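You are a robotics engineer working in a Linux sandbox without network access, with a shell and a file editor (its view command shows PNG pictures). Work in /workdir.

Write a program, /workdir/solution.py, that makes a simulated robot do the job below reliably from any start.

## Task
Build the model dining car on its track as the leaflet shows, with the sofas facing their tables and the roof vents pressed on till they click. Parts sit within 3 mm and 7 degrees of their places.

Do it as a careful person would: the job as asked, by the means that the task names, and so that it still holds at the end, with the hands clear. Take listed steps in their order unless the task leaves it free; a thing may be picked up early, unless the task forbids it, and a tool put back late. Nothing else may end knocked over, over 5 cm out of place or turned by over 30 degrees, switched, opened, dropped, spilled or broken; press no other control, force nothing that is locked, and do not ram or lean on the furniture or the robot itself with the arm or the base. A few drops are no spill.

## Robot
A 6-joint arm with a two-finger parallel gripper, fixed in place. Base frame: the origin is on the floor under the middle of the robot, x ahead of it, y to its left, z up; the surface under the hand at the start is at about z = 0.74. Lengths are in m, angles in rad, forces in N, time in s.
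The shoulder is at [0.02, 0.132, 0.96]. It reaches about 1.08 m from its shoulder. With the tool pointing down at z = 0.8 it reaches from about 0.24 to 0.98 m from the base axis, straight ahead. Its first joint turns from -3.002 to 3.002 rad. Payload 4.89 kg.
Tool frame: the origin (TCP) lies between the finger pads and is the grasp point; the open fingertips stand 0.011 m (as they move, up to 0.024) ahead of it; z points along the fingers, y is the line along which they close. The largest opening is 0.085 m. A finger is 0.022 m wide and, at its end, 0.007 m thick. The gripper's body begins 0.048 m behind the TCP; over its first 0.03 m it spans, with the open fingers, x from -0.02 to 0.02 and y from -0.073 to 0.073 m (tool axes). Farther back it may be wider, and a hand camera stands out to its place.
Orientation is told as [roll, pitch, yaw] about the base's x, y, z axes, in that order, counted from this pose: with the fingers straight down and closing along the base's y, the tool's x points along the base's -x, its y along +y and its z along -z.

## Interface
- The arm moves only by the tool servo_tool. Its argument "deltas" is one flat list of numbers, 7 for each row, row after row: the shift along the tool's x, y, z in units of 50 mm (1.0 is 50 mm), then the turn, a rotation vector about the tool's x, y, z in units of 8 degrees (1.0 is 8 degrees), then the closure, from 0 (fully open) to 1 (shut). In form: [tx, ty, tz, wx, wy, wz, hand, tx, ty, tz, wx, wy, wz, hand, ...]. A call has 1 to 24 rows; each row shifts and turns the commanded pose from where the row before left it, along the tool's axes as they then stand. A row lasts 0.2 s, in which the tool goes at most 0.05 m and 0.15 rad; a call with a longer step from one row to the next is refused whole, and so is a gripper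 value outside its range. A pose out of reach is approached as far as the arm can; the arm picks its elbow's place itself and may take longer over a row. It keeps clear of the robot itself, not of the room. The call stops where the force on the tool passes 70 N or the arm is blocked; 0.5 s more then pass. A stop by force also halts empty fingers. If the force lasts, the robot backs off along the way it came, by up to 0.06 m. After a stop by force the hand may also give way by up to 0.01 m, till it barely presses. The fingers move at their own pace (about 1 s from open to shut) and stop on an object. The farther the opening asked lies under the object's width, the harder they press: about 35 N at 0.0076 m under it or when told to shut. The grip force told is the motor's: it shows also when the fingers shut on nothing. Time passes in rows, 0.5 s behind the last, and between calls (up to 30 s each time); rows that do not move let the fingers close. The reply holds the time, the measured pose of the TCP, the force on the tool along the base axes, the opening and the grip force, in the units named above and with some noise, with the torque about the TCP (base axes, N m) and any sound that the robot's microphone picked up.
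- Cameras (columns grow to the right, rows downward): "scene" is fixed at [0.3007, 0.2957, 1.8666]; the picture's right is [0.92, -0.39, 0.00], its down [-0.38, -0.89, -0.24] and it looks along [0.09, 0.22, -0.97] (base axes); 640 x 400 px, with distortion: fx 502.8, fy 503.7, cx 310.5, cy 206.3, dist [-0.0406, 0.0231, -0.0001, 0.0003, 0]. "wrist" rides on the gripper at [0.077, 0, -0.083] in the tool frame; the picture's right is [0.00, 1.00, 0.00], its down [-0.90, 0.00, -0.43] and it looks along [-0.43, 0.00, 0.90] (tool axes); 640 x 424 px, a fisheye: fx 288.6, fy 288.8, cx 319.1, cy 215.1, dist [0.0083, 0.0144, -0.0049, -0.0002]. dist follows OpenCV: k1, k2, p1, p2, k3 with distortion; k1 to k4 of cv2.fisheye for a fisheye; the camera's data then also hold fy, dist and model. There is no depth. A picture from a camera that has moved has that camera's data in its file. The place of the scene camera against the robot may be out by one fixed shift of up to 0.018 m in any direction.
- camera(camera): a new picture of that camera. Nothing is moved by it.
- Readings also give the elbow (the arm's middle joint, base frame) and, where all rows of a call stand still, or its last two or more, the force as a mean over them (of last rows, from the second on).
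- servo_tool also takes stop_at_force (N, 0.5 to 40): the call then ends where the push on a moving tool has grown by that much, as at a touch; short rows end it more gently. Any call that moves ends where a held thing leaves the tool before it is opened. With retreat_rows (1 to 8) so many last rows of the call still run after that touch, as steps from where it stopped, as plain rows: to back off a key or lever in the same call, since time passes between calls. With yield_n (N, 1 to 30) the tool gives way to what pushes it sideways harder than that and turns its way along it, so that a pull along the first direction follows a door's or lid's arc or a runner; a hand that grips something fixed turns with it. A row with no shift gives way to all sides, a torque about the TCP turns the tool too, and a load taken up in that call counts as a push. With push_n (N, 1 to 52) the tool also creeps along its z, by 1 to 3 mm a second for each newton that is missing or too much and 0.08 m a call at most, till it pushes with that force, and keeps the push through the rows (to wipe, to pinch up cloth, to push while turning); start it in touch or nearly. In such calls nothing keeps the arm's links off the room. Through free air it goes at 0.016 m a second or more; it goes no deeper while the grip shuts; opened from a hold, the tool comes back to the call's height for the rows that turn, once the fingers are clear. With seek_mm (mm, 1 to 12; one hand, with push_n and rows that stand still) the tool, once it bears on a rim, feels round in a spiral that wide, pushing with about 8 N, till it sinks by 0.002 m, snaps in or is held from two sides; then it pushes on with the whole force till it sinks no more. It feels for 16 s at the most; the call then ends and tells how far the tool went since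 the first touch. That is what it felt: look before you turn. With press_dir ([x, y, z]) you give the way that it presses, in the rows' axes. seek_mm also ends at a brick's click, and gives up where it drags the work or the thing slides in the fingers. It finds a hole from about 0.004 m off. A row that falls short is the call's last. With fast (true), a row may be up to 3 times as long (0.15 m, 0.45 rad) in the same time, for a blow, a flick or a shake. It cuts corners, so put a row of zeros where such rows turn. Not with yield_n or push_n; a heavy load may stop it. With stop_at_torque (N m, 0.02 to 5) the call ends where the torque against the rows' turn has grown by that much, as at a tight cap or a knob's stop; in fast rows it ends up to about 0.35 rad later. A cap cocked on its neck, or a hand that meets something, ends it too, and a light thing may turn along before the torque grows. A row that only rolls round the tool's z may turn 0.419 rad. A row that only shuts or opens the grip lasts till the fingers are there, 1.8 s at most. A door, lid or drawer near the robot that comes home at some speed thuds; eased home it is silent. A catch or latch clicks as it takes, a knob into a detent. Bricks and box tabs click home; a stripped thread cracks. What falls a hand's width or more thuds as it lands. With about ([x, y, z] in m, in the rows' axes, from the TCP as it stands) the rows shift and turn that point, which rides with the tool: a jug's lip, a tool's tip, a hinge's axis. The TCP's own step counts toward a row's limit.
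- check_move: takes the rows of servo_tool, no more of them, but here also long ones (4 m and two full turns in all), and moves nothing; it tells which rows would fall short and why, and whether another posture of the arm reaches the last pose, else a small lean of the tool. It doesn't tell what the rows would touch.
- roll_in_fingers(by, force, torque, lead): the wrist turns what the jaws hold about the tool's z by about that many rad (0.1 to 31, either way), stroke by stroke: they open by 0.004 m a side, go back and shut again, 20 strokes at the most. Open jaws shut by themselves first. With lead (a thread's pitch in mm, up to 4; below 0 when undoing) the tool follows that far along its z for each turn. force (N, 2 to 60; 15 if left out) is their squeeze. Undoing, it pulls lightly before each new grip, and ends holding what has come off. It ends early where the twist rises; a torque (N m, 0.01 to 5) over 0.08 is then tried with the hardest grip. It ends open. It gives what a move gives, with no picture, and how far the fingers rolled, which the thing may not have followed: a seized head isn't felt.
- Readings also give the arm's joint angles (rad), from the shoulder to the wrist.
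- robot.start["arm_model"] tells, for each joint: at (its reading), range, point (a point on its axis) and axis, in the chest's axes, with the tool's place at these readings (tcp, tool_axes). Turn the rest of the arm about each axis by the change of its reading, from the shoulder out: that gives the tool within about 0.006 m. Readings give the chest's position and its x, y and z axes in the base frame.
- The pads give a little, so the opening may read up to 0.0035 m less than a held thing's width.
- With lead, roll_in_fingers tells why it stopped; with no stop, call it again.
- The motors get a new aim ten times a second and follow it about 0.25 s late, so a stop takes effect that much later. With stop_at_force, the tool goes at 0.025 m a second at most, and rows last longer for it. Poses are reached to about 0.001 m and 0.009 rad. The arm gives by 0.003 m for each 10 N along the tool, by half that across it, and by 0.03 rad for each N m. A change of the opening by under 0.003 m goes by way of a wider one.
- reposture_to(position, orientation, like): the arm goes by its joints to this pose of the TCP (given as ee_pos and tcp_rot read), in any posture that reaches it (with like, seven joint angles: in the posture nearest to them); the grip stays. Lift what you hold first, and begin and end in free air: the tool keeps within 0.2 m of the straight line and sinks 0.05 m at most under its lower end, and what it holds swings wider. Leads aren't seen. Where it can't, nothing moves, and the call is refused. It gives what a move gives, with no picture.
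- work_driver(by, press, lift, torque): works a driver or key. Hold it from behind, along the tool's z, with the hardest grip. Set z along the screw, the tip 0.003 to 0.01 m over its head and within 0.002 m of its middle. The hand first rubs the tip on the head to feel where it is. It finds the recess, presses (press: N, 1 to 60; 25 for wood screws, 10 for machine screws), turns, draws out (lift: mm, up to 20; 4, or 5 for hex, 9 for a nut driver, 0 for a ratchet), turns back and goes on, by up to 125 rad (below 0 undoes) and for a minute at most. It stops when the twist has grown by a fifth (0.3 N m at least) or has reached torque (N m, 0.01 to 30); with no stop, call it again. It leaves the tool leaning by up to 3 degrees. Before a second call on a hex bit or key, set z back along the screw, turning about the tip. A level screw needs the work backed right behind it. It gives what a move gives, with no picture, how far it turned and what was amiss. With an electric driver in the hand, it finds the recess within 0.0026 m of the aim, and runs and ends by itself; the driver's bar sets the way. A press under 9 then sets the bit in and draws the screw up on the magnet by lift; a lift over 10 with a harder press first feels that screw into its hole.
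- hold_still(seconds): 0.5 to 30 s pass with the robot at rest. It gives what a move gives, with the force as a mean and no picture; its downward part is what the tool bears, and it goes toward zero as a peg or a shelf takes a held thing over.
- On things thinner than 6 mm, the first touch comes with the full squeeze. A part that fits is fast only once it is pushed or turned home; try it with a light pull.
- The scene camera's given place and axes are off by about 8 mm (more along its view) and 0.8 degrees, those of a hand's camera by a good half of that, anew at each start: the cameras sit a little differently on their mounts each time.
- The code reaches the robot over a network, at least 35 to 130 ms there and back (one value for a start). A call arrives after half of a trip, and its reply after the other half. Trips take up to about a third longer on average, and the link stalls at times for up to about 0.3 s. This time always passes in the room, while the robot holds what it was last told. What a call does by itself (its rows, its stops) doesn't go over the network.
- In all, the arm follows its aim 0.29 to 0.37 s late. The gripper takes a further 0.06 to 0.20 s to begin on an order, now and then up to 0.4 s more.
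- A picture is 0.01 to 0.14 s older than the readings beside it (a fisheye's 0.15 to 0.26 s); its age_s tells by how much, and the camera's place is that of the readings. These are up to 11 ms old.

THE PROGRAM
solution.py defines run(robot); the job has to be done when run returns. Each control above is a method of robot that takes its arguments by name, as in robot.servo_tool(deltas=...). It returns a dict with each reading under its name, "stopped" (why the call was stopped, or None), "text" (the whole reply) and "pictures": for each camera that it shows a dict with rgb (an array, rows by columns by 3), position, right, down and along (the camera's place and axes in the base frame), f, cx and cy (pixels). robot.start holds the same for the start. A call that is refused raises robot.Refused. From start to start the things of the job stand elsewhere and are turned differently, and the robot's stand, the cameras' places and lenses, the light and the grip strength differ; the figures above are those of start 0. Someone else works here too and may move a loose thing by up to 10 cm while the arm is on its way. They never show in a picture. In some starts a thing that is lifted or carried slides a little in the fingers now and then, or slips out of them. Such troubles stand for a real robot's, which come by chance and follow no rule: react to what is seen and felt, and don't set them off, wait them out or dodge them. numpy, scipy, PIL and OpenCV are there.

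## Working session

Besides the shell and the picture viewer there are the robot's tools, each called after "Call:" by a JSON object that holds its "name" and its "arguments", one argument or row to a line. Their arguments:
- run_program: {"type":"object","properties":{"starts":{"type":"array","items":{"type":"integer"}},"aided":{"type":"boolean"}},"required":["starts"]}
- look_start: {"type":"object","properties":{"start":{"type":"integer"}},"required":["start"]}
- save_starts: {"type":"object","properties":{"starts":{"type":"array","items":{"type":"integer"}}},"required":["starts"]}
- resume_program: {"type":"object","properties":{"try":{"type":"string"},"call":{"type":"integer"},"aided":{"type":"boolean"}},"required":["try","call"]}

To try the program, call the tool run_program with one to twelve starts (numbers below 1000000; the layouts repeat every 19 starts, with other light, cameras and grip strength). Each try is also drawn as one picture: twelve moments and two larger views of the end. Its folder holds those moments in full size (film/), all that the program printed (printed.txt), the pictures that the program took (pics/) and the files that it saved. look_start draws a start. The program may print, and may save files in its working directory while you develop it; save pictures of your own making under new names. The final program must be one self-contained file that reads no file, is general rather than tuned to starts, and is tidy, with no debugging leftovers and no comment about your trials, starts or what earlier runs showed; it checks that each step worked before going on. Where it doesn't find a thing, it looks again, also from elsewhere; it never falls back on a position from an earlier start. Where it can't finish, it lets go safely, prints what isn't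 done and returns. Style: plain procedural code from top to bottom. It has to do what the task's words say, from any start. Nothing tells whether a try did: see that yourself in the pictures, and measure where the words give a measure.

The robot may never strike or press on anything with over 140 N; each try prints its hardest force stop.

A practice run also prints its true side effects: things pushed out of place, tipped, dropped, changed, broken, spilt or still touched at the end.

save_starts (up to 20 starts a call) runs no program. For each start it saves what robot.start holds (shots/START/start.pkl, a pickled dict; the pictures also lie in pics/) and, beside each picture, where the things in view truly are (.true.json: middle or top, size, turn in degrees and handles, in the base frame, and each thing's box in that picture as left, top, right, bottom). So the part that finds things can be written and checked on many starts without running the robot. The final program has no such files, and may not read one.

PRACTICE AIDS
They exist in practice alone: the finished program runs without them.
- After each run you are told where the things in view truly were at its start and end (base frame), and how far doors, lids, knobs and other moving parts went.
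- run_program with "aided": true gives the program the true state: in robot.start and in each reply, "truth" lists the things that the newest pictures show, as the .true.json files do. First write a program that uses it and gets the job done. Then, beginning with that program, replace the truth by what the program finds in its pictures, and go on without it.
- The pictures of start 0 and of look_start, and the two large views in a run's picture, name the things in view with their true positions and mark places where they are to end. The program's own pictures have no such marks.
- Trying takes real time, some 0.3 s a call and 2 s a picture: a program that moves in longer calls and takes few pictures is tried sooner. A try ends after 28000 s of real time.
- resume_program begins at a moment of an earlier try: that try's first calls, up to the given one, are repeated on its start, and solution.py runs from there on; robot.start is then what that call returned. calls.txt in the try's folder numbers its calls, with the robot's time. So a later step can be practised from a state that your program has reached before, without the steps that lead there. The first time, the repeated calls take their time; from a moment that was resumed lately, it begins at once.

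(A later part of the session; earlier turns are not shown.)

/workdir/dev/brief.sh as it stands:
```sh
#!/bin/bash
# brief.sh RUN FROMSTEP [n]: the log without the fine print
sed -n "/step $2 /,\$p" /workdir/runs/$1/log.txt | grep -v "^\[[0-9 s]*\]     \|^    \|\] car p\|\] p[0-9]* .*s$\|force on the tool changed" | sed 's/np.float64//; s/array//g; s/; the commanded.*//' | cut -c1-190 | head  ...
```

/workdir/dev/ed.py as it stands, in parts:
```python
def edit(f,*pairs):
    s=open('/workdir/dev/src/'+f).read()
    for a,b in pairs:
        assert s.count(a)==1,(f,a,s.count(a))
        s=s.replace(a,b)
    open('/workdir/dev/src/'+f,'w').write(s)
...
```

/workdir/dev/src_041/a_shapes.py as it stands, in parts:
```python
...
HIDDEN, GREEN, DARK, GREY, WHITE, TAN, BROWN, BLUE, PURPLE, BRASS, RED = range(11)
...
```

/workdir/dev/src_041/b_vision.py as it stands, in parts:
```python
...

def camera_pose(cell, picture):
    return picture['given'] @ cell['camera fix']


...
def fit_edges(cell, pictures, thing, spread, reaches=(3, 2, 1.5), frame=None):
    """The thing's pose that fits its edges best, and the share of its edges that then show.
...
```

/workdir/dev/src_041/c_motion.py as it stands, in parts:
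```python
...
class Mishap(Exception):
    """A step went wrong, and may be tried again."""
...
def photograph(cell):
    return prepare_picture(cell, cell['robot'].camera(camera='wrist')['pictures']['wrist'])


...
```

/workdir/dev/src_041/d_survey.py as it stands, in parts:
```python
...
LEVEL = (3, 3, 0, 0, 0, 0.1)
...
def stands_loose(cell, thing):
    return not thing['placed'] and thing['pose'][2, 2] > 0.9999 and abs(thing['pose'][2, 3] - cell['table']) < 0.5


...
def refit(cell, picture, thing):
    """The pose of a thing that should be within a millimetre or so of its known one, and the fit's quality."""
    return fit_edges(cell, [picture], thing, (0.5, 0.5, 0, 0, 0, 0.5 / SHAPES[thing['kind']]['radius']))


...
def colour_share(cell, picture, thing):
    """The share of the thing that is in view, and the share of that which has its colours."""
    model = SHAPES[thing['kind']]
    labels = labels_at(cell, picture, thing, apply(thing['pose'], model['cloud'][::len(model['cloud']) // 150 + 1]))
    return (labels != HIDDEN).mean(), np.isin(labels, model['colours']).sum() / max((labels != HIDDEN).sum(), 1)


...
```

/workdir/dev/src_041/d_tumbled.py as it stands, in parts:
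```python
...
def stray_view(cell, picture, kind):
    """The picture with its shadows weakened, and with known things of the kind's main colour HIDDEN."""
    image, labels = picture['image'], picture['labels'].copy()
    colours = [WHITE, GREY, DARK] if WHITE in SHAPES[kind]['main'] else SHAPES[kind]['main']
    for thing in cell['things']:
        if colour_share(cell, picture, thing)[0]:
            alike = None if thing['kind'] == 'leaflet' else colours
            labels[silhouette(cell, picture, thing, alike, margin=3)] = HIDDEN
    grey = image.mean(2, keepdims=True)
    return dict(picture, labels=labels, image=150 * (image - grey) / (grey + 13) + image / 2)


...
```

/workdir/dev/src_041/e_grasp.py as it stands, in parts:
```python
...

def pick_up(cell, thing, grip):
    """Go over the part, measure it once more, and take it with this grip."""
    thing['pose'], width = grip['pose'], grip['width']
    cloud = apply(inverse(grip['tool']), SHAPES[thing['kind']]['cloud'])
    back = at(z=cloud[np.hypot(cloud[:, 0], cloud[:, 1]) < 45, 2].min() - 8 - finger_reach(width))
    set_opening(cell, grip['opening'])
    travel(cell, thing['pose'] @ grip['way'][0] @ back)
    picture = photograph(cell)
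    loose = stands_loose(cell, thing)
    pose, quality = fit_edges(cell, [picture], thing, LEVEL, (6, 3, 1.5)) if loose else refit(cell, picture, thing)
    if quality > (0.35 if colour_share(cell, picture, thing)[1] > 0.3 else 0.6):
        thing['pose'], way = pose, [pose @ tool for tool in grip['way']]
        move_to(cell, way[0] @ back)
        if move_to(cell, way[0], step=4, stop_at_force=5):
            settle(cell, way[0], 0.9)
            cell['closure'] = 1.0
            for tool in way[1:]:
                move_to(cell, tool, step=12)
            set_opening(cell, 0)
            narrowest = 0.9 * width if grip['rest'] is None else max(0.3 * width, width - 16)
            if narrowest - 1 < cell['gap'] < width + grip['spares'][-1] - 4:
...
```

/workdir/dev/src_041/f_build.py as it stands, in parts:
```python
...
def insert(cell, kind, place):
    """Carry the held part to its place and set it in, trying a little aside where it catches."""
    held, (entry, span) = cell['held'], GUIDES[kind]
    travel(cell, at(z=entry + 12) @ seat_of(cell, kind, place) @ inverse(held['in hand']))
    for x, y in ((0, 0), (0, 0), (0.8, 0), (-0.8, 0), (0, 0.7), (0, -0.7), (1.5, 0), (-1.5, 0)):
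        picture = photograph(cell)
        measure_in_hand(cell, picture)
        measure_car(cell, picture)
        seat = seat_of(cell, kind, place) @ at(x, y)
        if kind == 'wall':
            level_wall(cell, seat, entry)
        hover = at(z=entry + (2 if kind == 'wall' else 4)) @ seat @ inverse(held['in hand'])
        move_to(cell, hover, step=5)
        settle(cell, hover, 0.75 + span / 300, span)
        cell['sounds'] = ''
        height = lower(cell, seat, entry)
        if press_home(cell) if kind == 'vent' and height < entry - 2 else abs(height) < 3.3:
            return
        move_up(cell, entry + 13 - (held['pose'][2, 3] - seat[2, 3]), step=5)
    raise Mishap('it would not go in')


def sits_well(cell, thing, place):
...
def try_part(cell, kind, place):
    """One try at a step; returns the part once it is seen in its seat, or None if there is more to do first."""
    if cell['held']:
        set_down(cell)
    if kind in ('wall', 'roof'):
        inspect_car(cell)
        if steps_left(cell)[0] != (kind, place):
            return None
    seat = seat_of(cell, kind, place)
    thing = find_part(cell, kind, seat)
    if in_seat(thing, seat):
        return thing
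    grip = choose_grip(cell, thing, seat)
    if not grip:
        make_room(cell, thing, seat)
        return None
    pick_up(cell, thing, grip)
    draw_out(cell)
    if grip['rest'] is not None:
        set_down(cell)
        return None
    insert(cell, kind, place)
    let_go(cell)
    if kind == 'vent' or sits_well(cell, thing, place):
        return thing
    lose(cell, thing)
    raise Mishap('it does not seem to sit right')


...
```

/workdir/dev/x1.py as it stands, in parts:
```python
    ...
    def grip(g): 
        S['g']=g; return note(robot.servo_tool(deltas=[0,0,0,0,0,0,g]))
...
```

```bash
cd /workdir; cat > /tmp/e3.py <<'E'
exec(open('/workdir/dev/ed.py').read())
edit('b_vision.py',('def camera_pose(','''def unshaded(picture):
    """The picture with its shadows and glints weakened."""
    image, grey = picture['image'], picture['image'].mean(2, keepdims=True)
    return dict(picture, image=150 * (image - grey) / (grey + 13) + image / 2)


def camera_pose('''))
edit('d_tumbled.py',
('''    """The picture with its shadows weakened, and with known things of the kind's main colour HIDDEN."""
    image, labels = picture['image'], picture['labels'].copy()
''','''    """The unshaded picture, with known things of the kind's main colour HIDDEN."""
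    labels = picture['labels'].copy()
'''),
('''    grey = image.mean(2, keepdims=True)
    return dict(picture, labels=labels, image=150 * (image - grey) / (grey + 13) + image / 2)
''','''    return dict(unshaded(picture), labels=labels)
'''))
edit('e_grasp.py',
('''def pick_up(''','''def measure_closely(cell, thing):
    """Measure the part just under the fingers once more; False if it isn't there."""
    picture = photograph(cell)
    if stands_loose(cell, thing):
        fits = [fit_edges(cell, [view], thing, LEVEL, (6, 3, 1.5)) for view in (picture, unshaded(picture))]
        pose, quality = max(fits, key=lambda fit: fit[1])
    else:
        pose, quality = refit(cell, picture, thing)
    if quality < (0.35 if colour_share(cell, picture, thing)[1] > 0.3 else 0.6):
        return False
    thing['pose'] = pose
    return True


def pick_up('''),
('''    picture = photograph(cell)
    loose = stands_loose(cell, thing)
    pose, quality = fit_edges(cell, [picture], thing, LEVEL, (6, 3, 1.5)) if loose else refit(cell, picture, thing)
    if quality > (0.35 if colour_share(cell, picture, thing)[1] > 0.3 else 0.6):
        thing['pose'], way = pose, [pose @ tool for tool in grip['way']]
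''','''    if measure_closely(cell, thing):
        way = [thing['pose'] @ tool for tool in grip['way']]
'''))
edit('f_build.py',
('''seat[2, 3]), step=5)
    raise Mishap('it would not go in')''','''seat[2, 3]), step=5)
        if height < -3.3:
            raise Mishap('it has shifted in the fingers')
    raise Mishap('it would not go in')'''),
('''    if not grip:
        make_room''','''    if len(cell['failed poses']) > 4:
        # So many grips have failed that the part is better moved first.
        grip, cell['failed poses'] = None, []
    if not grip:
        make_room'''))
E
python /tmp/e3.py; unset DROPS; dev/make.sh final; python /tmp/unused.py; export DROPS='lambda r: r.choice(17,3,replace=False).tolist()'; dev/make.sh
```

```text
1902 /workdir/solution.py
unused def run
[]
2040 /workdir/solution.py
```

Call:
{"name": "run_program", "arguments": {
  "starts": [144,145,146,147,148,149,150,151,152,153,154,157],
  "aided": true
}}

```text
start 144: the program ran to its end; ended at 1503 s after 669 calls; force stops 0; side effects: none; picture: runs/042_start144/film.png
truly, at the start (base frame, m): bogie middle [-0.013, 0.617, 0.755], turned 167.0 degrees; bogie middle [0.429, 0.19, 0.755], turned -57.0 degrees; carriage floor middle [0.252, 0.407, 0.781], turned -48.0 degrees; model sofa middle [0.106, 0.671, 0.754], turned 94.0 degrees; model sofa middle [0.186, 0.628, 0.754], turned 116.0 degrees; model sofa middle [0.706, 0.232, 0.754], turned -93.0 degrees; model sofa middle [0.621, 0.079, 0.754], turned 73.0 degrees; model table middle [0.385, 0.792, 0.75], turned 159.0 degrees; model table middle [0.115, 0.578, 0.75], turned 49.0 degrees; model counter middle [0.145, 0.405, 0.759], turned -101.0 degrees; carriage end middle [0.631, 0.259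, 0.765], turned 62.0 degrees; carriage end middle [0.522, 0.14, 0.765], turned -31.0 degrees; window wall middle [0.198, 0.734, 0.771], turned -48.0 degrees; window wall middle [0.235, 0.767, 0.771], turned -48.0 degrees; carriage roof middle [0.517, 0.463, 0.748], turned -51.0 degrees; roof vent middle [0.472, 0.089, 0.747], turned -162.0 degrees
truly, at the end (base frame, m): carriage floor middle [0.365, 0.434, 0.824], turned -45.0 degrees; carriage end middle [0.464, 0.335, 0.818], turned -46.0 degrees; carriage end middle [0.267, 0.533, 0.818], turned 135.0 degrees; window wall middle [0.349, 0.417, 0.818], turned -45.0 degrees; carriage roof middle [0.365, 0.434, 0.85], turned -45.0 degrees; roof vent middle [0.462, 0.337, 0.866], turned -27.0 degrees; roof vent middle [0.268, 0.531, 0.866], turned -143.0 degrees; track plinth middle [0.364, 0.435, 0.756], turned -45.0 degrees; slotted rack middle [0.217, 0.75, 0.75], turned -48.0 degrees; leaflet middle [0.631, 0.617, 0.873], turned -41.0 degrees
The sofa: it slipped out of the fingers.
The end: it slipped out of the fingers.
The end: it slipped out of the fingers.
The roof: it slipped out of the fingers.
The vent: it slipped out of the fingers.
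The dining car is built.

start 145: the program ran to its end; ended at 1837 s after 776 calls; force stops 0; side effects: none; picture: runs/042_start145/film.png
truly, at the start (base frame, m): bogie middle [0.179, 0.637, 0.755], turned -41.0 degrees; bogie middle [0.488, 0.336, 0.755], turned -126.0 degrees; carriage floor middle [0.354, 0.51, 0.781], turned -50.0 degrees; model sofa middle [0.288, 0.759, 0.754], turned 34.0 degrees; model sofa middle [0.19, 0.731, 0.754], turned -173.0 degrees; model sofa middle [0.333, 0.433, 0.754], turned 50.0 degrees; model sofa middle [0.701, 0.396, 0.754], turned 126.0 degrees; model table middle [0.184, 0.831, 0.75], turned -9.0 degrees; model table middle [0.499, 0.882, 0.75], turned 33.0 degrees; model counter middle [0.228, 0.504, 0.759], turned 76.0 degrees; carriage end middle [0.62, 0.396, 0.765], turned -26.0 degrees; carriage end middle [0.738, 0.226, 0.765], turned -165.0 degrees; window wall middle [0.286, 0.849, 0.771], turned -45.0 degrees; window wall middle [0.322, 0.884, 0.771], turned -45.0 degrees; carriage roof middle [0.601, 0.595, 0.748], turned 139.0 degrees; roof vent middle [0.601, 0.266, 0.747], turned 31.0 degrees
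truly, at the end (base frame, m): carriage floor middle [0.436, 0.576, 0.824], turned -45.0 degrees; model sofa middle [0.404, 0.608, 0.807], turned -45.0 degrees; model sofa middle [0.367, 0.645, 0.807], turned 135.0 degrees; model sofa middle [0.469, 0.543, 0.807], turned 135.0 degrees; model sofa middle [0.506, 0.507, 0.807], turned -45.0 degrees; model table middle [0.487, 0.525, 0.803], turned -44.0 degrees; model table middle [0.385, 0.627, 0.803], turned -45.0 degrees; model counter middle [0.437, 0.576, 0.812], turned 135.0 degrees; carriage end middle [0.337, 0.675, 0.818], turned 135.0 degrees; carriage end middle [0.536, 0.478, 0.818], turned -45.0 degrees; window wall middle [0.341, 0.803, 0.742], turned 147.0 degrees; window wall middle [0.382, 0.897, 0.778], turned -31.0 degrees; carriage roof middle [0.601, 0.595, 0.748], turned 139.0 degrees; roof vent middle [0.601, 0.266, 0.747], turned 31.0 degrees; roof vent middle [0.581, 0.303, 0.747], turned 17.0 degrees; slotted rack middle [0.357, 0.879, 0.75], turned -31.0 degrees
The bogie: it slipped out of the fingers.
The bogie: it slipped out of the fingers.
The wall: it slipped out of the fingers.
The wall: it slipped out of the fingers.
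The wall: it could not be taken.
The wall: it could not be taken.
The wall: it could not be taken.
A sofa is no longer in its place.
The wall: it could not be taken.
The wall: it could not be taken.
Not finished: the wall could not be put in its place. Not in place: wall, wall, roof, vent, vent

start 146: the program ran to its end; ended at 1110 s after 530 calls; force stops 0; side effects: none; picture: runs/042_start146/film.png
truly, at the start (base frame, m): bogie middle [0.263, 0.636, 0.755], turned 112.0 degrees; bogie middle [0.785, 0.241, 0.755], turned 92.0 degrees; carriage floor middle [0.412, 0.435, 0.781], turned -45.0 degrees; model sofa middle [0.311, 0.43, 0.754], turned 11.0 degrees; model sofa middle [0.136, 0.728, 0.754], turned 80.0 degrees; model sofa middle [0.575, 0.213, 0.754], turned 112.0 degrees; model sofa middle [0.4, 0.35, 0.754], turned 35.0 degrees; model table middle [0.304, 0.709, 0.75], turned 108.0 degrees; model table middle [0.208, 0.548, 0.75], turned -154.0 degrees; model counter middle [0.168, 0.62, 0.759], turned 156.0 degrees; carriage end middle [0.826, 0.381, 0.765], turned -82.0 degrees; carriage end middle [0.702, 0.359, 0.765], turned -19.0 degrees; window wall middle [0.322, 0.799, 0.771], turned -47.0 degrees; window wall middle [0.359, 0.833, 0.771], turned -47.0 degrees; carriage roof middle [0.593, 0.577, 0.748], turned -42.0 degrees; roof vent middle [0.685, 0.232, 0.747], turned 31.0 degrees
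truly, at the end (base frame, m): carriage floor middle [0.506, 0.504, 0.824], turned -45.0 degrees; carriage end middle [0.407, 0.603, 0.818], turned 135.0 degrees; carriage end middle [0.605, 0.406, 0.818], turned -45.0 degrees; window wall middle [0.489, 0.488, 0.818], turned -45.0 degrees; carriage roof middle [0.506, 0.504, 0.85], turned -45.0 degrees; roof vent middle [0.408, 0.601, 0.866], turned -62.0 degrees; roof vent middle [0.603, 0.407, 0.866], turned 164.0 degrees; track plinth middle [0.506, 0.506, 0.756], turned -45.0 degrees; leaflet middle [0.634, 0.769, 0.873], turned -46.0 degrees; slotted rack middle [0.341, 0.816, 0.75], turned -47.0 degrees
The table: it slipped out of the fingers.
The roof: it slipped out of the fingers.
The vent: it slipped out of the fingers.
The dining car is built.

start 147: the program ran to its end; ended at 1592 s after 686 calls; force stops 0; side effects: none; picture: runs/042_start147/film.png
truly, at the start (base frame, m): bogie middle [0.165, 0.542, 0.755], turned -5.0 degrees; bogie middle [0.64, 0.163, 0.755], turned -31.0 degrees; carriage floor middle [0.368, 0.359, 0.781], turned -46.0 degrees; model sofa middle [0.244, 0.578, 0.754], turned -70.0 degrees; model sofa middle [0.065, 0.59, 0.754], turned -92.0 degrees; model sofa middle [0.794, 0.228, 0.754], turned -125.0 degrees; model sofa middle [0.372, 0.222, 0.754], turned 50.0 degrees; model table middle [0.171, 0.702, 0.75], turned -34.0 degrees; model table middle [0.386, 0.625, 0.75], turned 176.0 degrees; model counter middle [0.45, 0.765, 0.759], turned 85.0 degrees; carriage end middle [0.613, 0.297, 0.765], turned 153.0 degrees; carriage end middle [0.585, 0.048, 0.765], turned -5.0 degrees; window wall middle [0.24, 0.743, 0.771], turned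 -45.0 degrees; window wall middle [0.275, 0.778, 0.771], turned -45.0 degrees; carriage roof middle [0.555, 0.484, 0.748], turned -45.0 degrees; roof vent middle [0.557, 0.171, 0.747], turned -171.0 degrees
truly, at the end (base frame, m): carriage floor middle [0.436, 0.435, 0.824], turned -45.0 degrees; carriage end middle [0.535, 0.337, 0.818], turned -45.0 degrees; carriage end middle [0.337, 0.534, 0.818], turned 135.0 degrees; window wall middle [0.42, 0.419, 0.818], turned -45.0 degrees; carriage roof middle [0.436, 0.436, 0.85], turned -45.0 degrees; roof vent middle [0.533, 0.338, 0.866], turned -39.0 degrees; roof vent middle [0.339, 0.533, 0.866], turned -164.0 degrees; track plinth middle [0.435, 0.435, 0.756], turned -45.0 degrees; slotted rack middle [0.257, 0.76, 0.75], turned -45.0 degrees; leaflet middle [0.685, 0.625, 0.873], turned -30.0 degrees
The floor: it slipped out of the fingers.
The floor: it could not be taken.
The floor: it could not be taken.
The floor: it could not be taken.
The floor: it could not be taken.
The floor: it could not be taken.
The floor: it slipped out of the fingers.
The counter: it could not be taken.
The end: it slipped out of the fingers.
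The wall: it slipped out of the fingers.
The dining car is built.

start 148: the program ran to its end; ended at 1991 s after 897 calls; force stops 0; side effects: none; picture: runs/042_start148/film.png
truly, at the start (base frame, m): bogie middle [0.23, 0.574, 0.755], turned -25.0 degrees; bogie middle [0.89, 0.394, 0.755], turned -156.0 degrees; carriage floor middle [0.426, 0.398, 0.781], turned 120.0 degrees; model sofa middle [0.21, 0.728, 0.754], turned 111.0 degrees; model sofa middle [0.481, 0.946, 0.754], turned -75.0 degrees; model sofa middle [0.692, 0.236, 0.754], turned -55.0 degrees; model sofa middle [0.678, 0.085, 0.754], turned 174.0 degrees; model table middle [0.469, 0.725, 0.75], turned -152.0 degrees; model table middle [0.294, 0.635, 0.75], turned -112.0 degrees; model counter middle [0.331, 0.675, 0.759], turned 60.0 degrees; carriage end middle [0.572, 0.209, 0.765], turned -145.0 degrees; carriage end middle [0.744, 0.298, 0.765], turned -61.0 degrees; window wall middle [0.3, 0.81, 0.771], turned -37.0 degrees; window wall middle [0.33, 0.85, 0.771], turned -37.0 degrees; carriage roof middle [0.65, 0.558, 0.748], turned -45.0 degrees; roof vent middle [0.678, 0.365, 0.747], turned 92.0 degrees
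truly, at the end (base frame, m): carriage floor middle [0.507, 0.505, 0.824], turned 135.0 degrees; carriage end middle [0.408, 0.604, 0.818], turned 134.0 degrees; carriage end middle [0.606, 0.407, 0.818], turned -46.0 degrees; window wall middle [0.49, 0.489, 0.818], turned -45.0 degrees; carriage roof middle [0.507, 0.506, 0.85], turned -45.0 degrees; roof vent middle [0.604, 0.408, 0.866], turned 109.0 degrees; roof vent middle [0.41, 0.603, 0.866], turned 117.0 degrees; track plinth middle [0.506, 0.506, 0.756], turned -45.0 degrees; slotted rack middle [0.315, 0.83, 0.75], turned -37.0 degrees; leaflet middle [0.693, 0.779, 0.873], turned -47.0 degrees
The bogie: it could not be taken.
The bogie: it slipped out of the fingers.
The end: it slipped out of the fingers.
The wall: it slipped out of the fingers.
The wall: it slipped out of the fingers.
The wall: it could not be taken.
The wall: it could not be taken.
The roof: it slipped out of the fingers.
The dining car is built.

start 149: the program ran to its end; ended at 1261 s after 554 calls; force stops 0; side effects: none; picture: runs/042_start149/film.png
truly, at the start (base frame, m): bogie middle [0.504, 0.443, 0.755], turned -97.0 degrees; bogie middle [0.443, -0.229, 0.755], turned -114.0 degrees; carriage floor middle [0.46, 0.08, 0.781], turned -85.0 degrees; model sofa middle [0.506, 0.347, 0.754], turned 115.0 degrees; model sofa middle [0.39, 0.27, 0.754], turned -40.0 degrees; model sofa middle [0.572, -0.31, 0.754], turned -51.0 degrees; model sofa middle [0.428, -0.134, 0.754], turned 70.0 degrees; model table middle [0.447, 0.355, 0.75], turned -164.0 degrees; model table middle [0.38, 0.075, 0.75], turned -127.0 degrees; model counter middle [0.438, 0.537, 0.759], turned -1.0 degrees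; carriage end middle [0.483, -0.322, 0.765], turned 25.0 degrees; carriage end middle [0.635, -0.222, 0.765], turned -174.0 degrees; window wall middle [0.66, 0.394, 0.771], turned -86.0 degrees; window wall middle [0.709, 0.398, 0.771], turned -86.0 degrees; carriage roof middle [0.659, 0.057, 0.748], turned -91.0 degrees; roof vent middle [0.697, -0.14, 0.747], turned 70.0 degrees
truly, at the end (base frame, m): carriage floor middle [0.564, 0.101, 0.824], turned -90.0 degrees; carriage end middle [0.565, -0.038, 0.818], turned -90.0 degrees; carriage end middle [0.563, 0.24, 0.818], turned 90.0 degrees; window wall middle [0.541, 0.101, 0.818], turned -89.0 degrees; carriage roof middle [0.564, 0.1, 0.85], turned -90.0 degrees; roof vent middle [0.565, -0.037, 0.866], turned 163.0 degrees; roof vent middle [0.564, 0.238, 0.866], turned 94.0 degrees; track plinth middle [0.565, 0.1, 0.756], turned -90.0 degrees; leaflet middle [0.894, 0.099, 0.873], turned -96.0 degrees
The bogie: it slipped out of the fingers.
The table: it could not be taken.
The sofa: it slipped out of the fingers.
The sofa: it slipped out of the fingers.
The end: it slipped out of the fingers.
The dining car is built.

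start 150: the program ran to its end; ended at 1263 s after 565 calls; force stops 0; side effects: none; picture: runs/042_start150/film.png
truly, at the start (base frame, m): bogie middle [0.569, 0.527, 0.755], turned 59.0 degrees; bogie middle [0.685, -0.299, 0.755], turned -135.0 degrees; carriage floor middle [0.532, 0.128, 0.781], turned -88.0 degrees; model sofa middle [0.536, 0.655, 0.754], turned 12.0 degrees; model sofa middle [0.576, 0.433, 0.754], turned 126.0 degrees; model sofa middle [0.499, -0.069, 0.754], turned 15.0 degrees; model sofa middle [0.69, -0.086, 0.754], turned -99.0 degrees; model table middle [0.536, 0.367, 0.75], turned -175.0 degrees; model table middle [0.48, 0.54, 0.75], turned -42.0 degrees; model counter middle [0.476, 0.328, 0.759], turned -125.0 degrees; carriage end middle [0.778, -0.14, 0.765], turned -99.0 degrees; carriage end middle [0.508, -0.298, 0.765], turned -21.0 degrees; window wall middle [0.693, 0.523, 0.771], turned -98.0 degrees; window wall middle [0.742, 0.516, 0.771], turned -98.0 degrees; carriage roof middle [0.8, 0.166, 0.748], turned -97.0 degrees; roof vent middle [0.796, -0.022, 0.747], turned 49.0 degrees
truly, at the end (base frame, m): carriage floor middle [0.665, 0.15, 0.824], turned -90.0 degrees; carriage end middle [0.666, 0.011, 0.818], turned -89.0 degrees; carriage end middle [0.665, 0.29, 0.818], turned 90.0 degrees; window wall middle [0.642, 0.15, 0.818], turned -90.0 degrees; carriage roof middle [0.666, 0.151, 0.85], turned -90.0 degrees; roof vent middle [0.666, 0.013, 0.866], turned 109.0 degrees; roof vent middle [0.665, 0.288, 0.866], turned 75.0 degrees; track plinth middle [0.665, 0.15, 0.756], turned -90.0 degrees; slotted rack middle [0.718, 0.519, 0.75], turned -98.0 degrees; leaflet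 middle [0.988, 0.241, 0.873], turned -89.0 degrees
The bogie: it slipped out of the fingers.
The wall: it slipped out of the fingers.
The vent: it slipped out of the fingers.
The dining car is built.

start 151: the program ran to its end; ended at 1505 s after 672 calls; force stops 0; side effects: none; picture: runs/042_start151/film.png
truly, at the start (base frame, m): bogie middle [0.215, 0.69, 0.755], turned 68.0 degrees; bogie middle [0.542, 0.301, 0.755], turned 79.0 degrees; carriage floor middle [0.356, 0.452, 0.781], turned 133.0 degrees; model sofa middle [0.139, 0.967, 0.754], turned -47.0 degrees; model sofa middle [0.077, 0.768, 0.754], turned 71.0 degrees; model sofa middle [0.488, 0.197, 0.754], turned 93.0 degrees; model sofa middle [0.396, 0.294, 0.754], turned -128.0 degrees; model table middle [0.125, 0.817, 0.75], turned -96.0 degrees; model table middle [0.145, 0.652, 0.75], turned 150.0 degrees; model counter middle [0.121, 0.574, 0.759], turned -141.0 degrees; carriage end middle [0.624, 0.442, 0.765], turned -180.0 degrees; carriage end middle [0.68, 0.127, 0.765], turned -146.0 degrees; window wall middle [0.26, 0.829, 0.771], turned -44.0 degrees; window wall middle [0.295, 0.865, 0.771], turned -44.0 degrees; carriage roof middle [0.567, 0.622, 0.748], turned -46.0 degrees; roof vent middle [0.709, 0.416, 0.747], turned -105.0 degrees
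truly, at the end (base frame, m): carriage floor middle [0.399, 0.542, 0.824], turned 135.0 degrees; carriage end middle [0.498, 0.443, 0.818], turned -45.0 degrees; carriage end middle [0.301, 0.641, 0.818], turned 134.0 degrees; window wall middle [0.382, 0.525, 0.818], turned 135.0 degrees; carriage roof middle [0.399, 0.543, 0.85], turned -45.0 degrees; roof vent middle [0.302, 0.64, 0.866], turned -179.0 degrees; roof vent middle [0.496, 0.444, 0.866], turned 66.0 degrees; track plinth middle [0.4, 0.541, 0.756], turned -45.0 degrees; slotted rack middle [0.278, 0.847, 0.75], turned -44.0 degrees; leaflet middle [0.591, 0.826, 0.873], turned -42.0 degrees
The floor: it slipped out of the fingers.
The floor: it could not be taken.
The floor: it could not be taken.
The floor: it could not be taken.
The wall: it slipped out of the fingers.
The roof: it slipped out of the fingers.
The dining car is built.

start 152: the program ran to its end; ended at 1345 s after 607 calls; force stops 0; side effects: none; picture: runs/042_start152/film.png
truly, at the start (base frame, m): bogie middle [0.188, 0.695, 0.755], turned 7.0 degrees; bogie middle [0.856, 0.302, 0.755], turned -71.0 degrees; carriage floor middle [0.405, 0.365, 0.781], turned 146.0 degrees; model sofa middle [0.309, 0.634, 0.754], turned -124.0 degrees; model sofa middle [0.286, 0.58, 0.754], turned 147.0 degrees; model sofa middle [0.622, 0.254, 0.754], turned -11.0 degrees; model sofa middle [0.657, 0.317, 0.754], turned 159.0 degrees; model table middle [0.378, 0.847, 0.75], turned -158.0 degrees; model table middle [0.251, 0.534, 0.75], turned 142.0 degrees; model counter middle [0.065, 0.66, 0.759], turned 31.0 degrees; carriage end middle [0.598, 0.154, 0.765], turned 78.0 degrees; carriage end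 middle [0.7, 0.21, 0.765], turned 175.0 degrees; window wall middle [0.304, 0.757, 0.771], turned -45.0 degrees; window wall middle [0.339, 0.792, 0.771], turned -45.0 degrees; carriage roof middle [0.559, 0.544, 0.748], turned -44.0 degrees; roof vent middle [0.673, 0.536, 0.747], turned -158.0 degrees
truly, at the end (base frame, m): carriage floor middle [0.471, 0.47, 0.824], turned 135.0 degrees; model counter middle [0.471, 0.47, 0.812], turned -45.0 degrees; carriage end middle [0.373, 0.569, 0.818], turned 136.0 degrees; carriage end middle [0.57, 0.372, 0.818], turned -45.0 degrees; window wall middle [0.455, 0.453, 0.818], turned -45.0 degrees; carriage roof middle [0.471, 0.47, 0.85], turned -45.0 degrees; roof vent middle [0.568, 0.373, 0.866], turned -54.0 degrees; roof vent middle [0.374, 0.567, 0.866], turned 169.0 degrees; track plinth middle [0.47, 0.47, 0.756], turned -45.0 degrees; slotted rack middle [0.322, 0.774, 0.75], turned -45.0 degrees; leaflet middle [0.659, 0.759, 0.873], turned -39.0 degrees
The bogie: it slipped out of the fingers.
The bogie: it slipped out of the fingers.
The sofa: it slipped out of the fingers.
The sofa: it slipped out of the fingers.
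The sofa: it slipped out of the fingers.
The roof: it slipped out of the fingers.
The dining car is built.

start 153: the program ran to its end; ended at 1184 s after 587 calls; force stops 0; side effects: none; picture: runs/042_start153/film.png
truly, at the start (base frame, m): bogie middle [0.503, 0.559, 0.755], turned 48.0 degrees; bogie middle [0.481, -0.216, 0.755], turned 72.0 degrees; carriage floor middle [0.466, 0.073, 0.781], turned -85.0 degrees; model sofa middle [0.508, 0.472, 0.754], turned -134.0 degrees; model sofa middle [0.577, 0.459, 0.754], turned 107.0 degrees; model sofa middle [0.691, -0.256, 0.754], turned 168.0 degrees; model sofa middle [0.551, -0.28, 0.754], turned -44.0 degrees; model table middle [0.523, 0.281, 0.75], turned -135.0 degrees; model table middle [0.453, 0.358, 0.75], turned 13.0 degrees; model counter middle [0.548, 0.408, 0.759], turned 175.0 degrees; carriage end middle [0.613, -0.408, 0.765], turned -69.0 degrees; carriage end middle [0.584, -0.2, 0.765], turned -60.0 degrees; window wall middle [0.727, 0.423, 0.771], turned -95.0 degrees; window wall middle [0.777, 0.418, 0.771], turned -95.0 degrees; carriage roof middle [0.754, 0.05, 0.748], turned -95.0 degrees; roof vent middle [0.613, -0.264, 0.747], turned -11.0 degrees
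truly, at the end (base frame, m): carriage floor middle [0.615, 0.101, 0.824], turned -90.0 degrees; carriage end middle [0.614, -0.038, 0.818], turned -90.0 degrees; carriage end middle [0.615, 0.241, 0.818], turned 90.0 degrees; window wall middle [0.591, 0.102, 0.818], turned -90.0 degrees; carriage roof middle [0.614, 0.102, 0.85], turned -90.0 degrees; roof vent middle [0.615, 0.239, 0.866], turned -68.0 degrees; roof vent middle [0.614, -0.036, 0.866], turned -32.0 degrees; track plinth middle [0.615, 0.1, 0.756], turned -90.0 degrees; leaflet middle [0.937, 0.007, 0.873], turned -95.0 degrees
The bogie: it slipped out of the fingers.
The table: it slipped out of the fingers.
The end: it slipped out of the fingers.
The dining car is built.

start 154: the program ran to its end; ended at 1261 s after 584 calls; force stops 0; side effects: none; picture: runs/042_start154/film.png
truly, at the start (base frame, m): bogie middle [0.165, 0.49, 0.755], turned -39.0 degrees; bogie middle [0.614, 0.292, 0.755], turned 72.0 degrees; carriage floor middle [0.324, 0.359, 0.781], turned -45.0 degrees; model sofa middle [0.269, 0.597, 0.754], turned -166.0 degrees; model sofa middle [0.124, 0.817, 0.754], turned -69.0 degrees; model sofa middle [0.672, -0.03, 0.754], turned -12.0 degrees; model sofa middle [0.602, 0.145, 0.754], turned 23.0 degrees; model table middle [0.484, 0.705, 0.75], turned -96.0 degrees; model table middle [0.074, 0.574, 0.75], turned -9.0 degrees; model counter middle [0.181, 0.566, 0.759], turned -176.0 degrees; carriage end middle [0.672, 0.225, 0.765], turned 52.0 degrees; carriage end middle [0.49, 0.163, 0.765], turned 73.0 degrees; window wall middle [0.277, 0.721, 0.771], turned -43.0 degrees; window wall middle [0.311, 0.758, 0.771], turned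 -43.0 degrees; carriage roof middle [0.525, 0.527, 0.748], turned -33.0 degrees; roof vent middle [0.643, 0.377, 0.747], turned 78.0 degrees
truly, at the end (base frame, m): carriage floor middle [0.435, 0.435, 0.824], turned -45.0 degrees; carriage end middle [0.533, 0.336, 0.818], turned -45.0 degrees; carriage end middle [0.336, 0.534, 0.818], turned 135.0 degrees; window wall middle [0.417, 0.418, 0.818], turned -45.0 degrees; carriage roof middle [0.434, 0.435, 0.85], turned -45.0 degrees; roof vent middle [0.532, 0.337, 0.866], turned 150.0 degrees; roof vent middle [0.338, 0.532, 0.866], turned 37.0 degrees; track plinth middle [0.435, 0.435, 0.756], turned -45.0 degrees; slotted rack middle [0.294, 0.74, 0.75], turned -43.0 degrees
The bogie: it slipped out of the fingers.
The table: it slipped out of the fingers.
The sofa: it slipped out of the fingers.
The dining car is built.

start 157: the program ran to its end; ended at 1483 s after 647 calls; force stops 0; side effects: none; picture: runs/042_start157/film.png
truly, at the start (base frame, m): bogie middle [0.203, 0.705, 0.755], turned 166.0 degrees; bogie middle [0.664, 0.283, 0.755], turned 64.0 degrees; carriage floor middle [0.311, 0.449, 0.781], turned 148.0 degrees; model sofa middle [0.065, 0.73, 0.754], turned 52.0 degrees; model sofa middle [0.008, 0.707, 0.754], turned -94.0 degrees; model sofa middle [0.589, 0.359, 0.754], turned -92.0 degrees; model sofa middle [0.772, 0.19, 0.754], turned -174.0 degrees; model table middle [0.398, 0.87, 0.75], turned -32.0 degrees; model table middle [0.121, 0.749, 0.75], turned 53.0 degrees; model counter middle [0.168, 0.646, 0.759], turned 52.0 degrees; carriage end middle [0.695, 0.385, 0.765], turned -76.0 degrees; carriage end middle [0.527, 0.209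, 0.765], turned 84.0 degrees; window wall middle [0.234, 0.834, 0.771], turned -49.0 degrees; window wall middle [0.272, 0.867, 0.771], turned -49.0 degrees; carriage roof middle [0.518, 0.585, 0.748], turned -44.0 degrees; roof vent middle [0.589, 0.621, 0.747], turned -35.0 degrees
truly, at the end (base frame, m): carriage floor middle [0.399, 0.54, 0.824], turned 135.0 degrees; carriage end middle [0.498, 0.441, 0.818], turned -45.0 degrees; carriage end middle [0.301, 0.639, 0.818], turned 136.0 degrees; window wall middle [0.383, 0.523, 0.818], turned -45.0 degrees; carriage roof middle [0.399, 0.54, 0.85], turned -45.0 degrees; roof vent middle [0.302, 0.637, 0.866], turned -106.0 degrees; roof vent middle [0.497, 0.443, 0.866], turned -10.0 degrees; track plinth middle [0.4, 0.541, 0.756], turned -45.0 degrees; slotted rack middle [0.253, 0.851, 0.75], turned -49.0 degrees; leaflet middle [0.655, 0.769, 0.873], turned -42.0 degrees
The table: it slipped out of the fingers.
The sofa: it slipped out of the fingers.
The end: it slipped out of the fingers.
The end: it slipped out of the fingers.
The wall: it slipped out of the fingers.
The wall: it does not seem to sit right.
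The dining car is built.
```

```bash
cd /workdir; cp -r dev/src dev/src_042; dev/brief.sh 042_start145 12 400 | grep -v "\] p[0-9]\|found\|\]   at\|way out" | sed "s/ line \[.*//" | cut -c1-175 | head -90
```

```text
[436 922s] ===== step 12 wall (0, 23.55, 53, 0) real 893
[445 942s] grip of 20 0.0s ('fit', [-225.0, -0.0], 4, 15, ([ 0.  ,  0.  , 55.19]), 'cost 1.4', 'stretch 772')
[452 955s] pick p094 gap 3.6 F [-0.27  0.07  0.02] [0.01 0.   0.44 0.   2.   0.  ] TRUE d [ 0.1  0.7 -0.5] yaw -45.0 tilt 0
[453 956s] TEST DROP wall [447.52 699.68 798.81 -44.9 ] track [-78.89  96.67  58.15] 14 23
[455 961s] MISHAP wall it slipped out of the fingers (next t19) tool [475.54 675.27 853.3  -44.9 ]
[470 998s] LOCATE p097-100 24s [475.51 675.46 797.67 -44.9 ] -> (([413.28, 696.43, 758.37, -55.13]), 'tilt 86', (1.4027741721748472), 'TRUE d [0.3 0.5 0. ] yaw -55.0 tilt 85')
[470 998s] grip of 106 0.2s ('SHIFT', [-235.0, 4.0], 49.6, 56.6, ([ 0.  , 14.84, 24.8 ]), 'cost -5.9', 'stretch 670')
[477 1020s] pick p101 gap 49.6 F [-0.03 -0.11  0.29] [-0.45  0.    0.24  0.   -1.78  0.  ] TRUE d [0.8 0.8 0. ] yaw -55.0 tilt 85
[487 1045s] set down [347.85 811.12 762.17 -45.14] tilt 90 track [-228.18  104.87   21.5 ]
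[504 1083s] LOCATE p105-108 26s [347.85 811.12 762.17 -45.14] -> (([348.46, 812.3 , 759.24, -43.88]), 'tilt 103', (1.6304679292150612), 'TRUE d [ 0.4  0.9 -0.5] yaw 136.0 tilt
[504 1083s] grip of 88 0.2s None
[504 1083s] MAKE ROOM wall [-228.59  106.13   18.57]
[511 1118s] DRAGGED wall [348.46 812.3  759.24 -43.88] -> [291.84 755.78 759.24 -43.88] 29s
[528 1155s] LOCATE p111-114 35s [291.84 755.78 759.24 -43.88] -> (([348.95, 812.9 , 759.63, 136.49]), 'tilt 104', (1.5639753457849832), 'TRUE d [-0.2  0.4 -0.7] yaw 137.0 tilt
[528 1155s] grip of 88 0.2s None
[528 1155s] MAKE ROOM wall [-228.66  106.91   18.96]
[535 1192s] DRAGGED wall [348.95 812.9  759.63 136.49] -> [292.34 756.38 759.63 136.49] 27s
[550 1227s] LOCATE p117-120 24s [292.34 756.38 759.63 136.49] -> (([350.2 , 814.09, 759.96, 137.31]), 'tilt 104', (1.5396796972827562), 'TRUE d [ 0.3  0.4 -0.8] yaw 137.0 tilt
[550 1227s] grip of 88 0.1s None
[550 1227s] MAKE ROOM wall [-228.62  108.63   19.3 ]
[556 1262s] DRAGGED wall [350.2  814.09 759.96 137.31] -> [293.58 757.57 759.96 137.31] 29s
[573 1300s] LOCATE p123-126 26s [293.58 757.57 759.96 137.31] -> (([321.68, 801.8 , 742.74, 148.92]), 'tilt 90', (1.5815127198990502), 'TRUE d [ 0.1  0.4 -0.7] yaw 149.0 tilt 
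[573 1300s] grip of 106 0.1s None
[573 1300s] MAKE ROOM wall [-240.08   79.76    2.08]
[580 1334s] DRAGGED wall [321.68 801.8  742.74 148.92] -> [301.65 767.18 742.74 148.92] 27s
[596 1370s] LOCATE p129-132 23s [301.65 767.18 742.74 148.92] -> (([320.95, 801.6 , 742.74, 149.77]), 'tilt 90', (1.5737117583925686), 'TRUE d [-0.5  0.8 -0.7] yaw 150.0 tilt 
[596 1370s] grip of 106 0.1s None
[596 1370s] MAKE ROOM wall [-240.45   79.11    2.08]
[603 1404s] DRAGGED wall [320.95 801.6  742.74 149.77] -> [300.93 766.97 742.74 149.77] 23s
[617 1437s] LOCATE p135-138 24s [300.93 766.97 742.74 149.77] -> (([315.89, 799.54, 742.74, 154.08]), 'tilt 90', (1.5550220184623533), 'TRUE d [-0.   0.8 -0.7] yaw 154.0 tilt 
[617 1437s] grip of 106 0.2s ('SHIFT', [-206.0, -0.0], 49.6, 60.6, ([-112.  ,   19.64,   24.8 ]), 'cost 5.4', 'stretch 729')
[624 1458s] pick p139 gap 50.1 F [ 0.09  0.01 -0.07] [-0.18  0.   -0.08  0.    0.    0.  ] TRUE d [ 0.2  1.7 -0.7] yaw 154.0 tilt 90
[627 1464s] STOPPED stopped in row 5: the held thing left the tool
[627 1464s] MISHAP wall it slipped out of the fingers (next t26) tool [250.64 872.27 820.1  -45.01]
[643 1501s] LOCATE p143-146 22s [347.24 810.64 800.8  -45.01] -> (([348.36, 808.16, 742.74, 141.18]), 'tilt 90', (1.6053810355562705), 'TRUE d [ 0.2  0.2 -0.7] yaw 141.0 tilt 
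[643 1501s] grip of 106 0.1s ('SHIFT', [-219.0, 0.0], 49.6, 56.6, ([112.  ,  19.64,  24.8 ]), 'cost 11.8', 'stretch 694')
[650 1523s] STOPPED stopped in row 1: the held thing left the tool
[651 1524s] STOPPED stopped in row 1: the held thing left the tool
[654 1528s] MISHAP wall it could not be taken (next t27) tool [419.14 718.67 773.8  -38.88]
[671 1569s] LOCATE p150-153 22s [348.33 808.43 742.74 -38.94] -> (([355.27, 823.8 , 743.07, 146.62]), 'tilt 88', (1.611362162254412), 'TRUE d [-0.6 -0.1 -2. ] yaw 147.0 tilt 9
[671 1569s] grip of 106 0.1s ('SHIFT', [-33.0, 0.0], 49.6, 60.6, ([112.  ,  19.64,  24.8 ]), 'cost 5.5', 'stretch 732')
[681 1596s] MISHAP wall it could not be taken (next t28) tool [435.34 744.07 782.4  146.6 ]
[695 1627s] LOCATE p157-160 20s [354.71 824.67 743.07 -33.4 ] -> (([355.02, 823.19, 743.2 , -33.26]), 'tilt 87', (1.6165910833020838), 'TRUE d [-0.4  0.5 -2.3] yaw 147.0 tilt 
[695 1627s] grip of 106 0.1s ('SHIFT', [-213.0, -0.0], 49.6, 60.6, ([112.  ,  19.64,  24.8 ]), 'cost 5.6', 'stretch 734')
[704 1650s] MISHAP wall it could not be taken (next t29) tool [437.34 743.77 782.2  -33.21]
[709 1660s] UNDONE p162 ('sofa', (-46, 0, 53, 3.141592653589793))
[712 1668s] ===== step 8 sofa (-46, 0, 53, 3.141592653589793) real 1512
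[720 1687s] LOCATE p164-167 18s [355.33 823.72 743.2  -33.19] -> (([355.02, 823.19, 743.17, -33.21]), 'tilt 88', (1.6006841596551948), 'TRUE d [-0.4  0.5 -2.2] yaw 147.0 tilt 
[735 1738s] LOCATE p168-174 39s [467.85 542.75 793.67 -45.  ] -> (([469.54, 542.76, 793.86, -45.58]), 'tilt 1', (1.2801053707309027), 'TRUE d [-0.4  0.3 -1.2] yaw 135.0 tilt 0
[735 1738s] ===== step 12 wall (0, 23.55, 53, 0) real 1569
[744 1766s] grip of 106 0.1s ('SHIFT', [-33.0, 0.0], 49.6, 60.6, ([112.  ,  19.64,  24.8 ]), 'cost 5.5', 'stretch 732')
[750 1778s] MISHAP wall it could not be taken (next t32) tool [434.84 742.47 774.6  146.71]
[766 1812s] LOCATE p181-184 20s [354.05 823.14 743.17 -33.21] -> (([354.78, 823.29, 742.74, 146.78]), 'tilt 90', (1.6259285693863537), 'TRUE d [-0.2  0.5 -0.7] yaw 147.0 tilt 
[766 1812s] grip of 106 0.1s ('SHIFT', [-213.0, 0.0], 49.6, 60.6, ([112.  ,  19.64,  24.8 ]), 'cost 5.6', 'stretch 721')
[775 1834s] MISHAP wall it could not be taken (next t33) tool [433.94 739.67 782.4  -33.09]
[776 1837s] fix [ 0.16  3.   10.46 -1.3  -3.19  4.14] [-0.46 -0.63  0.  ] [ 76.77  -0.06 -83.3 ] table 740.67 real 1631
```

```bash
cd /workdir; for r in 147 151; do sed -n '/step 2 /,/step 3 /p' runs/042_start$r/log.txt | grep -v "\] p[0-9]\|found\|\]    \|car p" | sed 's/np.float64//; s/array//g; s/the force on.*got//; s/ line \[.*//; s/LOCATE.*->/LOC/' | cut -c1-150 | head -32; done
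```

```text
[75 158s] ===== step 2 floor (0, 0, 43, 0) real 159
[78 164s] grip of 40 0.0s ('fit', [-46.0, 0.0], 58, 69, ([ 0.  ,  0.  , 21.24]), 'cost 1.4', 'stretch 356')
[85 180s] pick p022 gap 58.1 F [-0.14  0.01  0.33] [0.35 0.   0.39 0.   2.   0.  ] TRUE d [ 0.6 -0.6  0. ] yaw -46.0 tilt 0
[85 180s] TEST DROP floor [400.85 396.71 804.71 -45.71] track [  3.11 -50.78  64.25] 7 9
[87 184s] MISHAP floor it slipped out of the fingers (next t04) tool [424.61 421.93 826.2  134.79]
[97 208s] LOC (([371.89, 372.21, 740.46, -41.84]), 'tilt 0', (2.0419993256033657), 'TRUE d [ 0.1 -0.2 -1. ] yaw -42.0 tilt 0')
[97 208s] grip of 40 0.7s ('fit', [-42.0, 0.0], 58, 65, ([ 0.  ,  0.  , 21.24]), 'cost 8.2', 'stretch 369')
[104 236s] STOPPED stopped in row 7:  [0.1, -0.1, -0.3]
[105 238s] MISHAP floor it could not be taken (next t05) tool [372.11 371.43 787.8  138.23]
[115 261s] LOC (([372.06, 371.94, 740.46, 138.17]), 'tilt 0', (2.051420303200681), 'TRUE d [-0.1  0.1 -1. ] yaw -42.0 tilt 0')
[115 261s] grip of 40 0.3s ('fit', [-222.0, -0.0], 58, 65, ([ 0.  ,  0.  , 21.24]), 'cost 8.5', 'stretch 369')
[121 283s] STOPPED stopped in row 7:  [0.7, -0.6, -0.1]
[122 285s] MISHAP floor it could not be taken (next t06) tool [372.41 372.43 788.4  -41.92]
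[132 309s] LOC (([372.12, 372.02, 740.46, -41.84]), 'tilt 0', (2.040490083892533), 'TRUE d [-0.1 -0.  -1. ] yaw -42.0 tilt 0')
[132 309s] grip of 40 0.3s ('fit', [-42.0, -0.0], 58, 65, ([20.  ,  0.  , 21.24]), 'cost 11.2', 'stretch 370')
[139 336s] STOPPED stopped in row 8:  [-0.4, -0.6, 0.1]
[140 338s] MISHAP floor it could not be taken (next t07) tool [358.21 384.63 785.8  138.23]
[149 360s] LOC (([371.92, 372.09, 740.46, -41.84]), 'tilt 0', (2.035790949305919), 'TRUE d [ 0.1 -0.1 -1. ] yaw -42.0 tilt 0')
[149 360s] grip of 40 0.2s ('fit', [-222.0, -0.0], 58, 65, ([20.  ,  0.  , 21.24]), 'cost 11.2', 'stretch 370')
[155 381s] STOPPED stopped in row 7:  [0.0, -0.5, 0.0]
[156 383s] MISHAP floor it could not be taken (next t08) tool [356.81 385.03 785.6  -41.8 ]
[166 406s] LOC (([372.21, 371.92, 740.46, 138.15]), 'tilt 0', (2.0670386495382695), 'TRUE d [-0.2  0.1 -1. ] yaw -42.0 tilt 0')
[166 406s] grip of 40 0.3s ('fit', [-42.0, -0.0], 58, 65, ([40.  ,  0.  , 21.24]), 'cost 15.5', 'stretch 372')
[173 432s] STOPPED stopped in row 7:  [1.2, 0.8, -0.1]
[174 434s] MISHAP floor it could not be taken (next t09) tool [342.01 398.43 785.6  138.17]
[184 457s] LOC (([372.22, 371.69, 740.46, 138.17]), 'tilt 0', (2.0590238045620213), 'TRUE d [-0.2  0.3 -1. ] yaw -42.0 tilt 0')
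[184 457s] grip of 40 0.2s ('fit', [-222.0, -0.0], 58, 65, ([40.  ,  0.  , 21.24]), 'cost 15.5', 'stretch 372')
[184 457s] MAKE ROOM floor [  0.57 -88.71  -0.  ]
[184 457s] way out [-21.22 -21.21   0.  ]
[184 457s] way out [-21.22 -21.21   0.  ]
[185 473s]   at [398.01 348.93 989.9  -38.71] [-219.    9.] F [-0.07 -0.07 -0.03] gap 0.0 True
[186 478s]   at [ 352.71  373.53  822.9  -149.86] [30. -0.] F [-0.09  0.12  0.02] gap 0.0 True
[81 165s] ===== step 2 floor (0, 0, 43, 0) real 169
[84 171s] grip of 40 0.1s ('fit', [-47.0, 0.0], 58, 69, ([ 0.  ,  0.  , 21.24]), 'cost 1.8', 'stretch 426')
[91 186s] pick p025 gap 58.1 F [-0.09  0.03  0.12] [-0.57  0.    0.44  0.    5.    0.  ] TRUE d [-0.8 -0.3 -0.9] yaw 133.0 tilt 0
[91 186s] TEST DROP floor [357.   452.14 798.86 -46.71] track [ 32.69 -93.58  58.43] 4 8
[93 190s] MISHAP floor it slipped out of the fingers (next t04) tool [372.77 488.19 825.2  133.82]
[104 215s] LOC (([359.57, 455.19, 740.42, -46.5 ]), 'tilt 0', (1.843119789642751), 'TRUE d [-1.6 -1.2 -0.9] yaw 134.0 tilt 0')
[104 215s] grip of 40 0.5s ('fit', [-46.0, -0.0], 58, 65, ([ 0.  ,  0.  , 21.24]), 'cost 7.2', 'stretch 430')
[111 243s] STOPPED stopped in row 8:  [-1.1, -1.4, -0.4]
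[112 245s] MISHAP floor it could not be taken (next t05) tool [360.07 454.19 786.4  133.59]
[122 268s] LOC (([359.13, 454.85, 740.42, 133.49]), 'tilt 0', (2.0299323906796656), 'TRUE d [-1.1 -0.9 -0.9] yaw 134.0 tilt 0')
[122 268s] grip of 40 0.4s ('fit', [-227.0, 0.0], 58, 65, ([ 0.  ,  0.  , 21.24]), 'cost 6.3', 'stretch 430')
[128 291s] STOPPED stopped in row 8:  [-0.8, 0.6, -0.2]
[129 292s] MISHAP floor it could not be taken (next t06) tool [357.97 454.59 784.9  -46.5 ]
[139 315s] LOC (([358.84, 454.91, 740.42, -46.56]), 'tilt 0', (1.991730472215776), 'TRUE d [-0.8 -0.9 -0.9] yaw 134.0 tilt 0')
[139 315s] grip of 40 0.3s ('fit', [-47.0, -0.0], 58, 65, ([20.  ,  0.  , 21.24]), 'cost 8.6', 'stretch 425')
[146 342s] STOPPED stopped in row 7:  [-0.4, 0.2, 0.3]
[147 344s] MISHAP floor it could not be taken (next t07) tool [372.57 439.59 785.8  133.48]
[156 366s] LOC (([359.28, 455.08, 740.42, -46.47]), 'tilt 0', (1.944097828332501), 'TRUE d [-1.3 -1.1 -0.9] yaw 134.0 tilt 0')
[156 366s] grip of 40 0.3s ('fit', [-226.0, 0.0], 58, 65, ([20.  ,  0.  , 21.24]), 'cost 9.5', 'stretch 426')
[166 394s] pick p045 gap 58.0 F [ 0.12 -0.12  0.32] [-0.5   0.   -0.17  0.   -2.    0.  ] TRUE d [-0.6 -0.4 -0.9] yaw 133.0 tilt 0
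[168 397s] in hand p046 [ 0.13  0.31  0.03 -0.07 -0.11  3.39] gap 58.0  TRUE d [0.09 0.01 0.74] tilt 0
[169 399s] hover [-0.33  0.38 12.48 -0.06  0.11 -0.82] TRUE d [-0.2  0.1 -0.4] yaw 135.0 tilt 0
[171 405s] lower -> -0.02
[174 410s] CHECK p047 floor True vs seat [ 0.39 -0.3   0.18] TRUE d [-0.2  0.1 -0.9] yaw 135.0 tilt 0
[174 410s] ===== step 3 counter (0, 0, 53, 0) real 424
```

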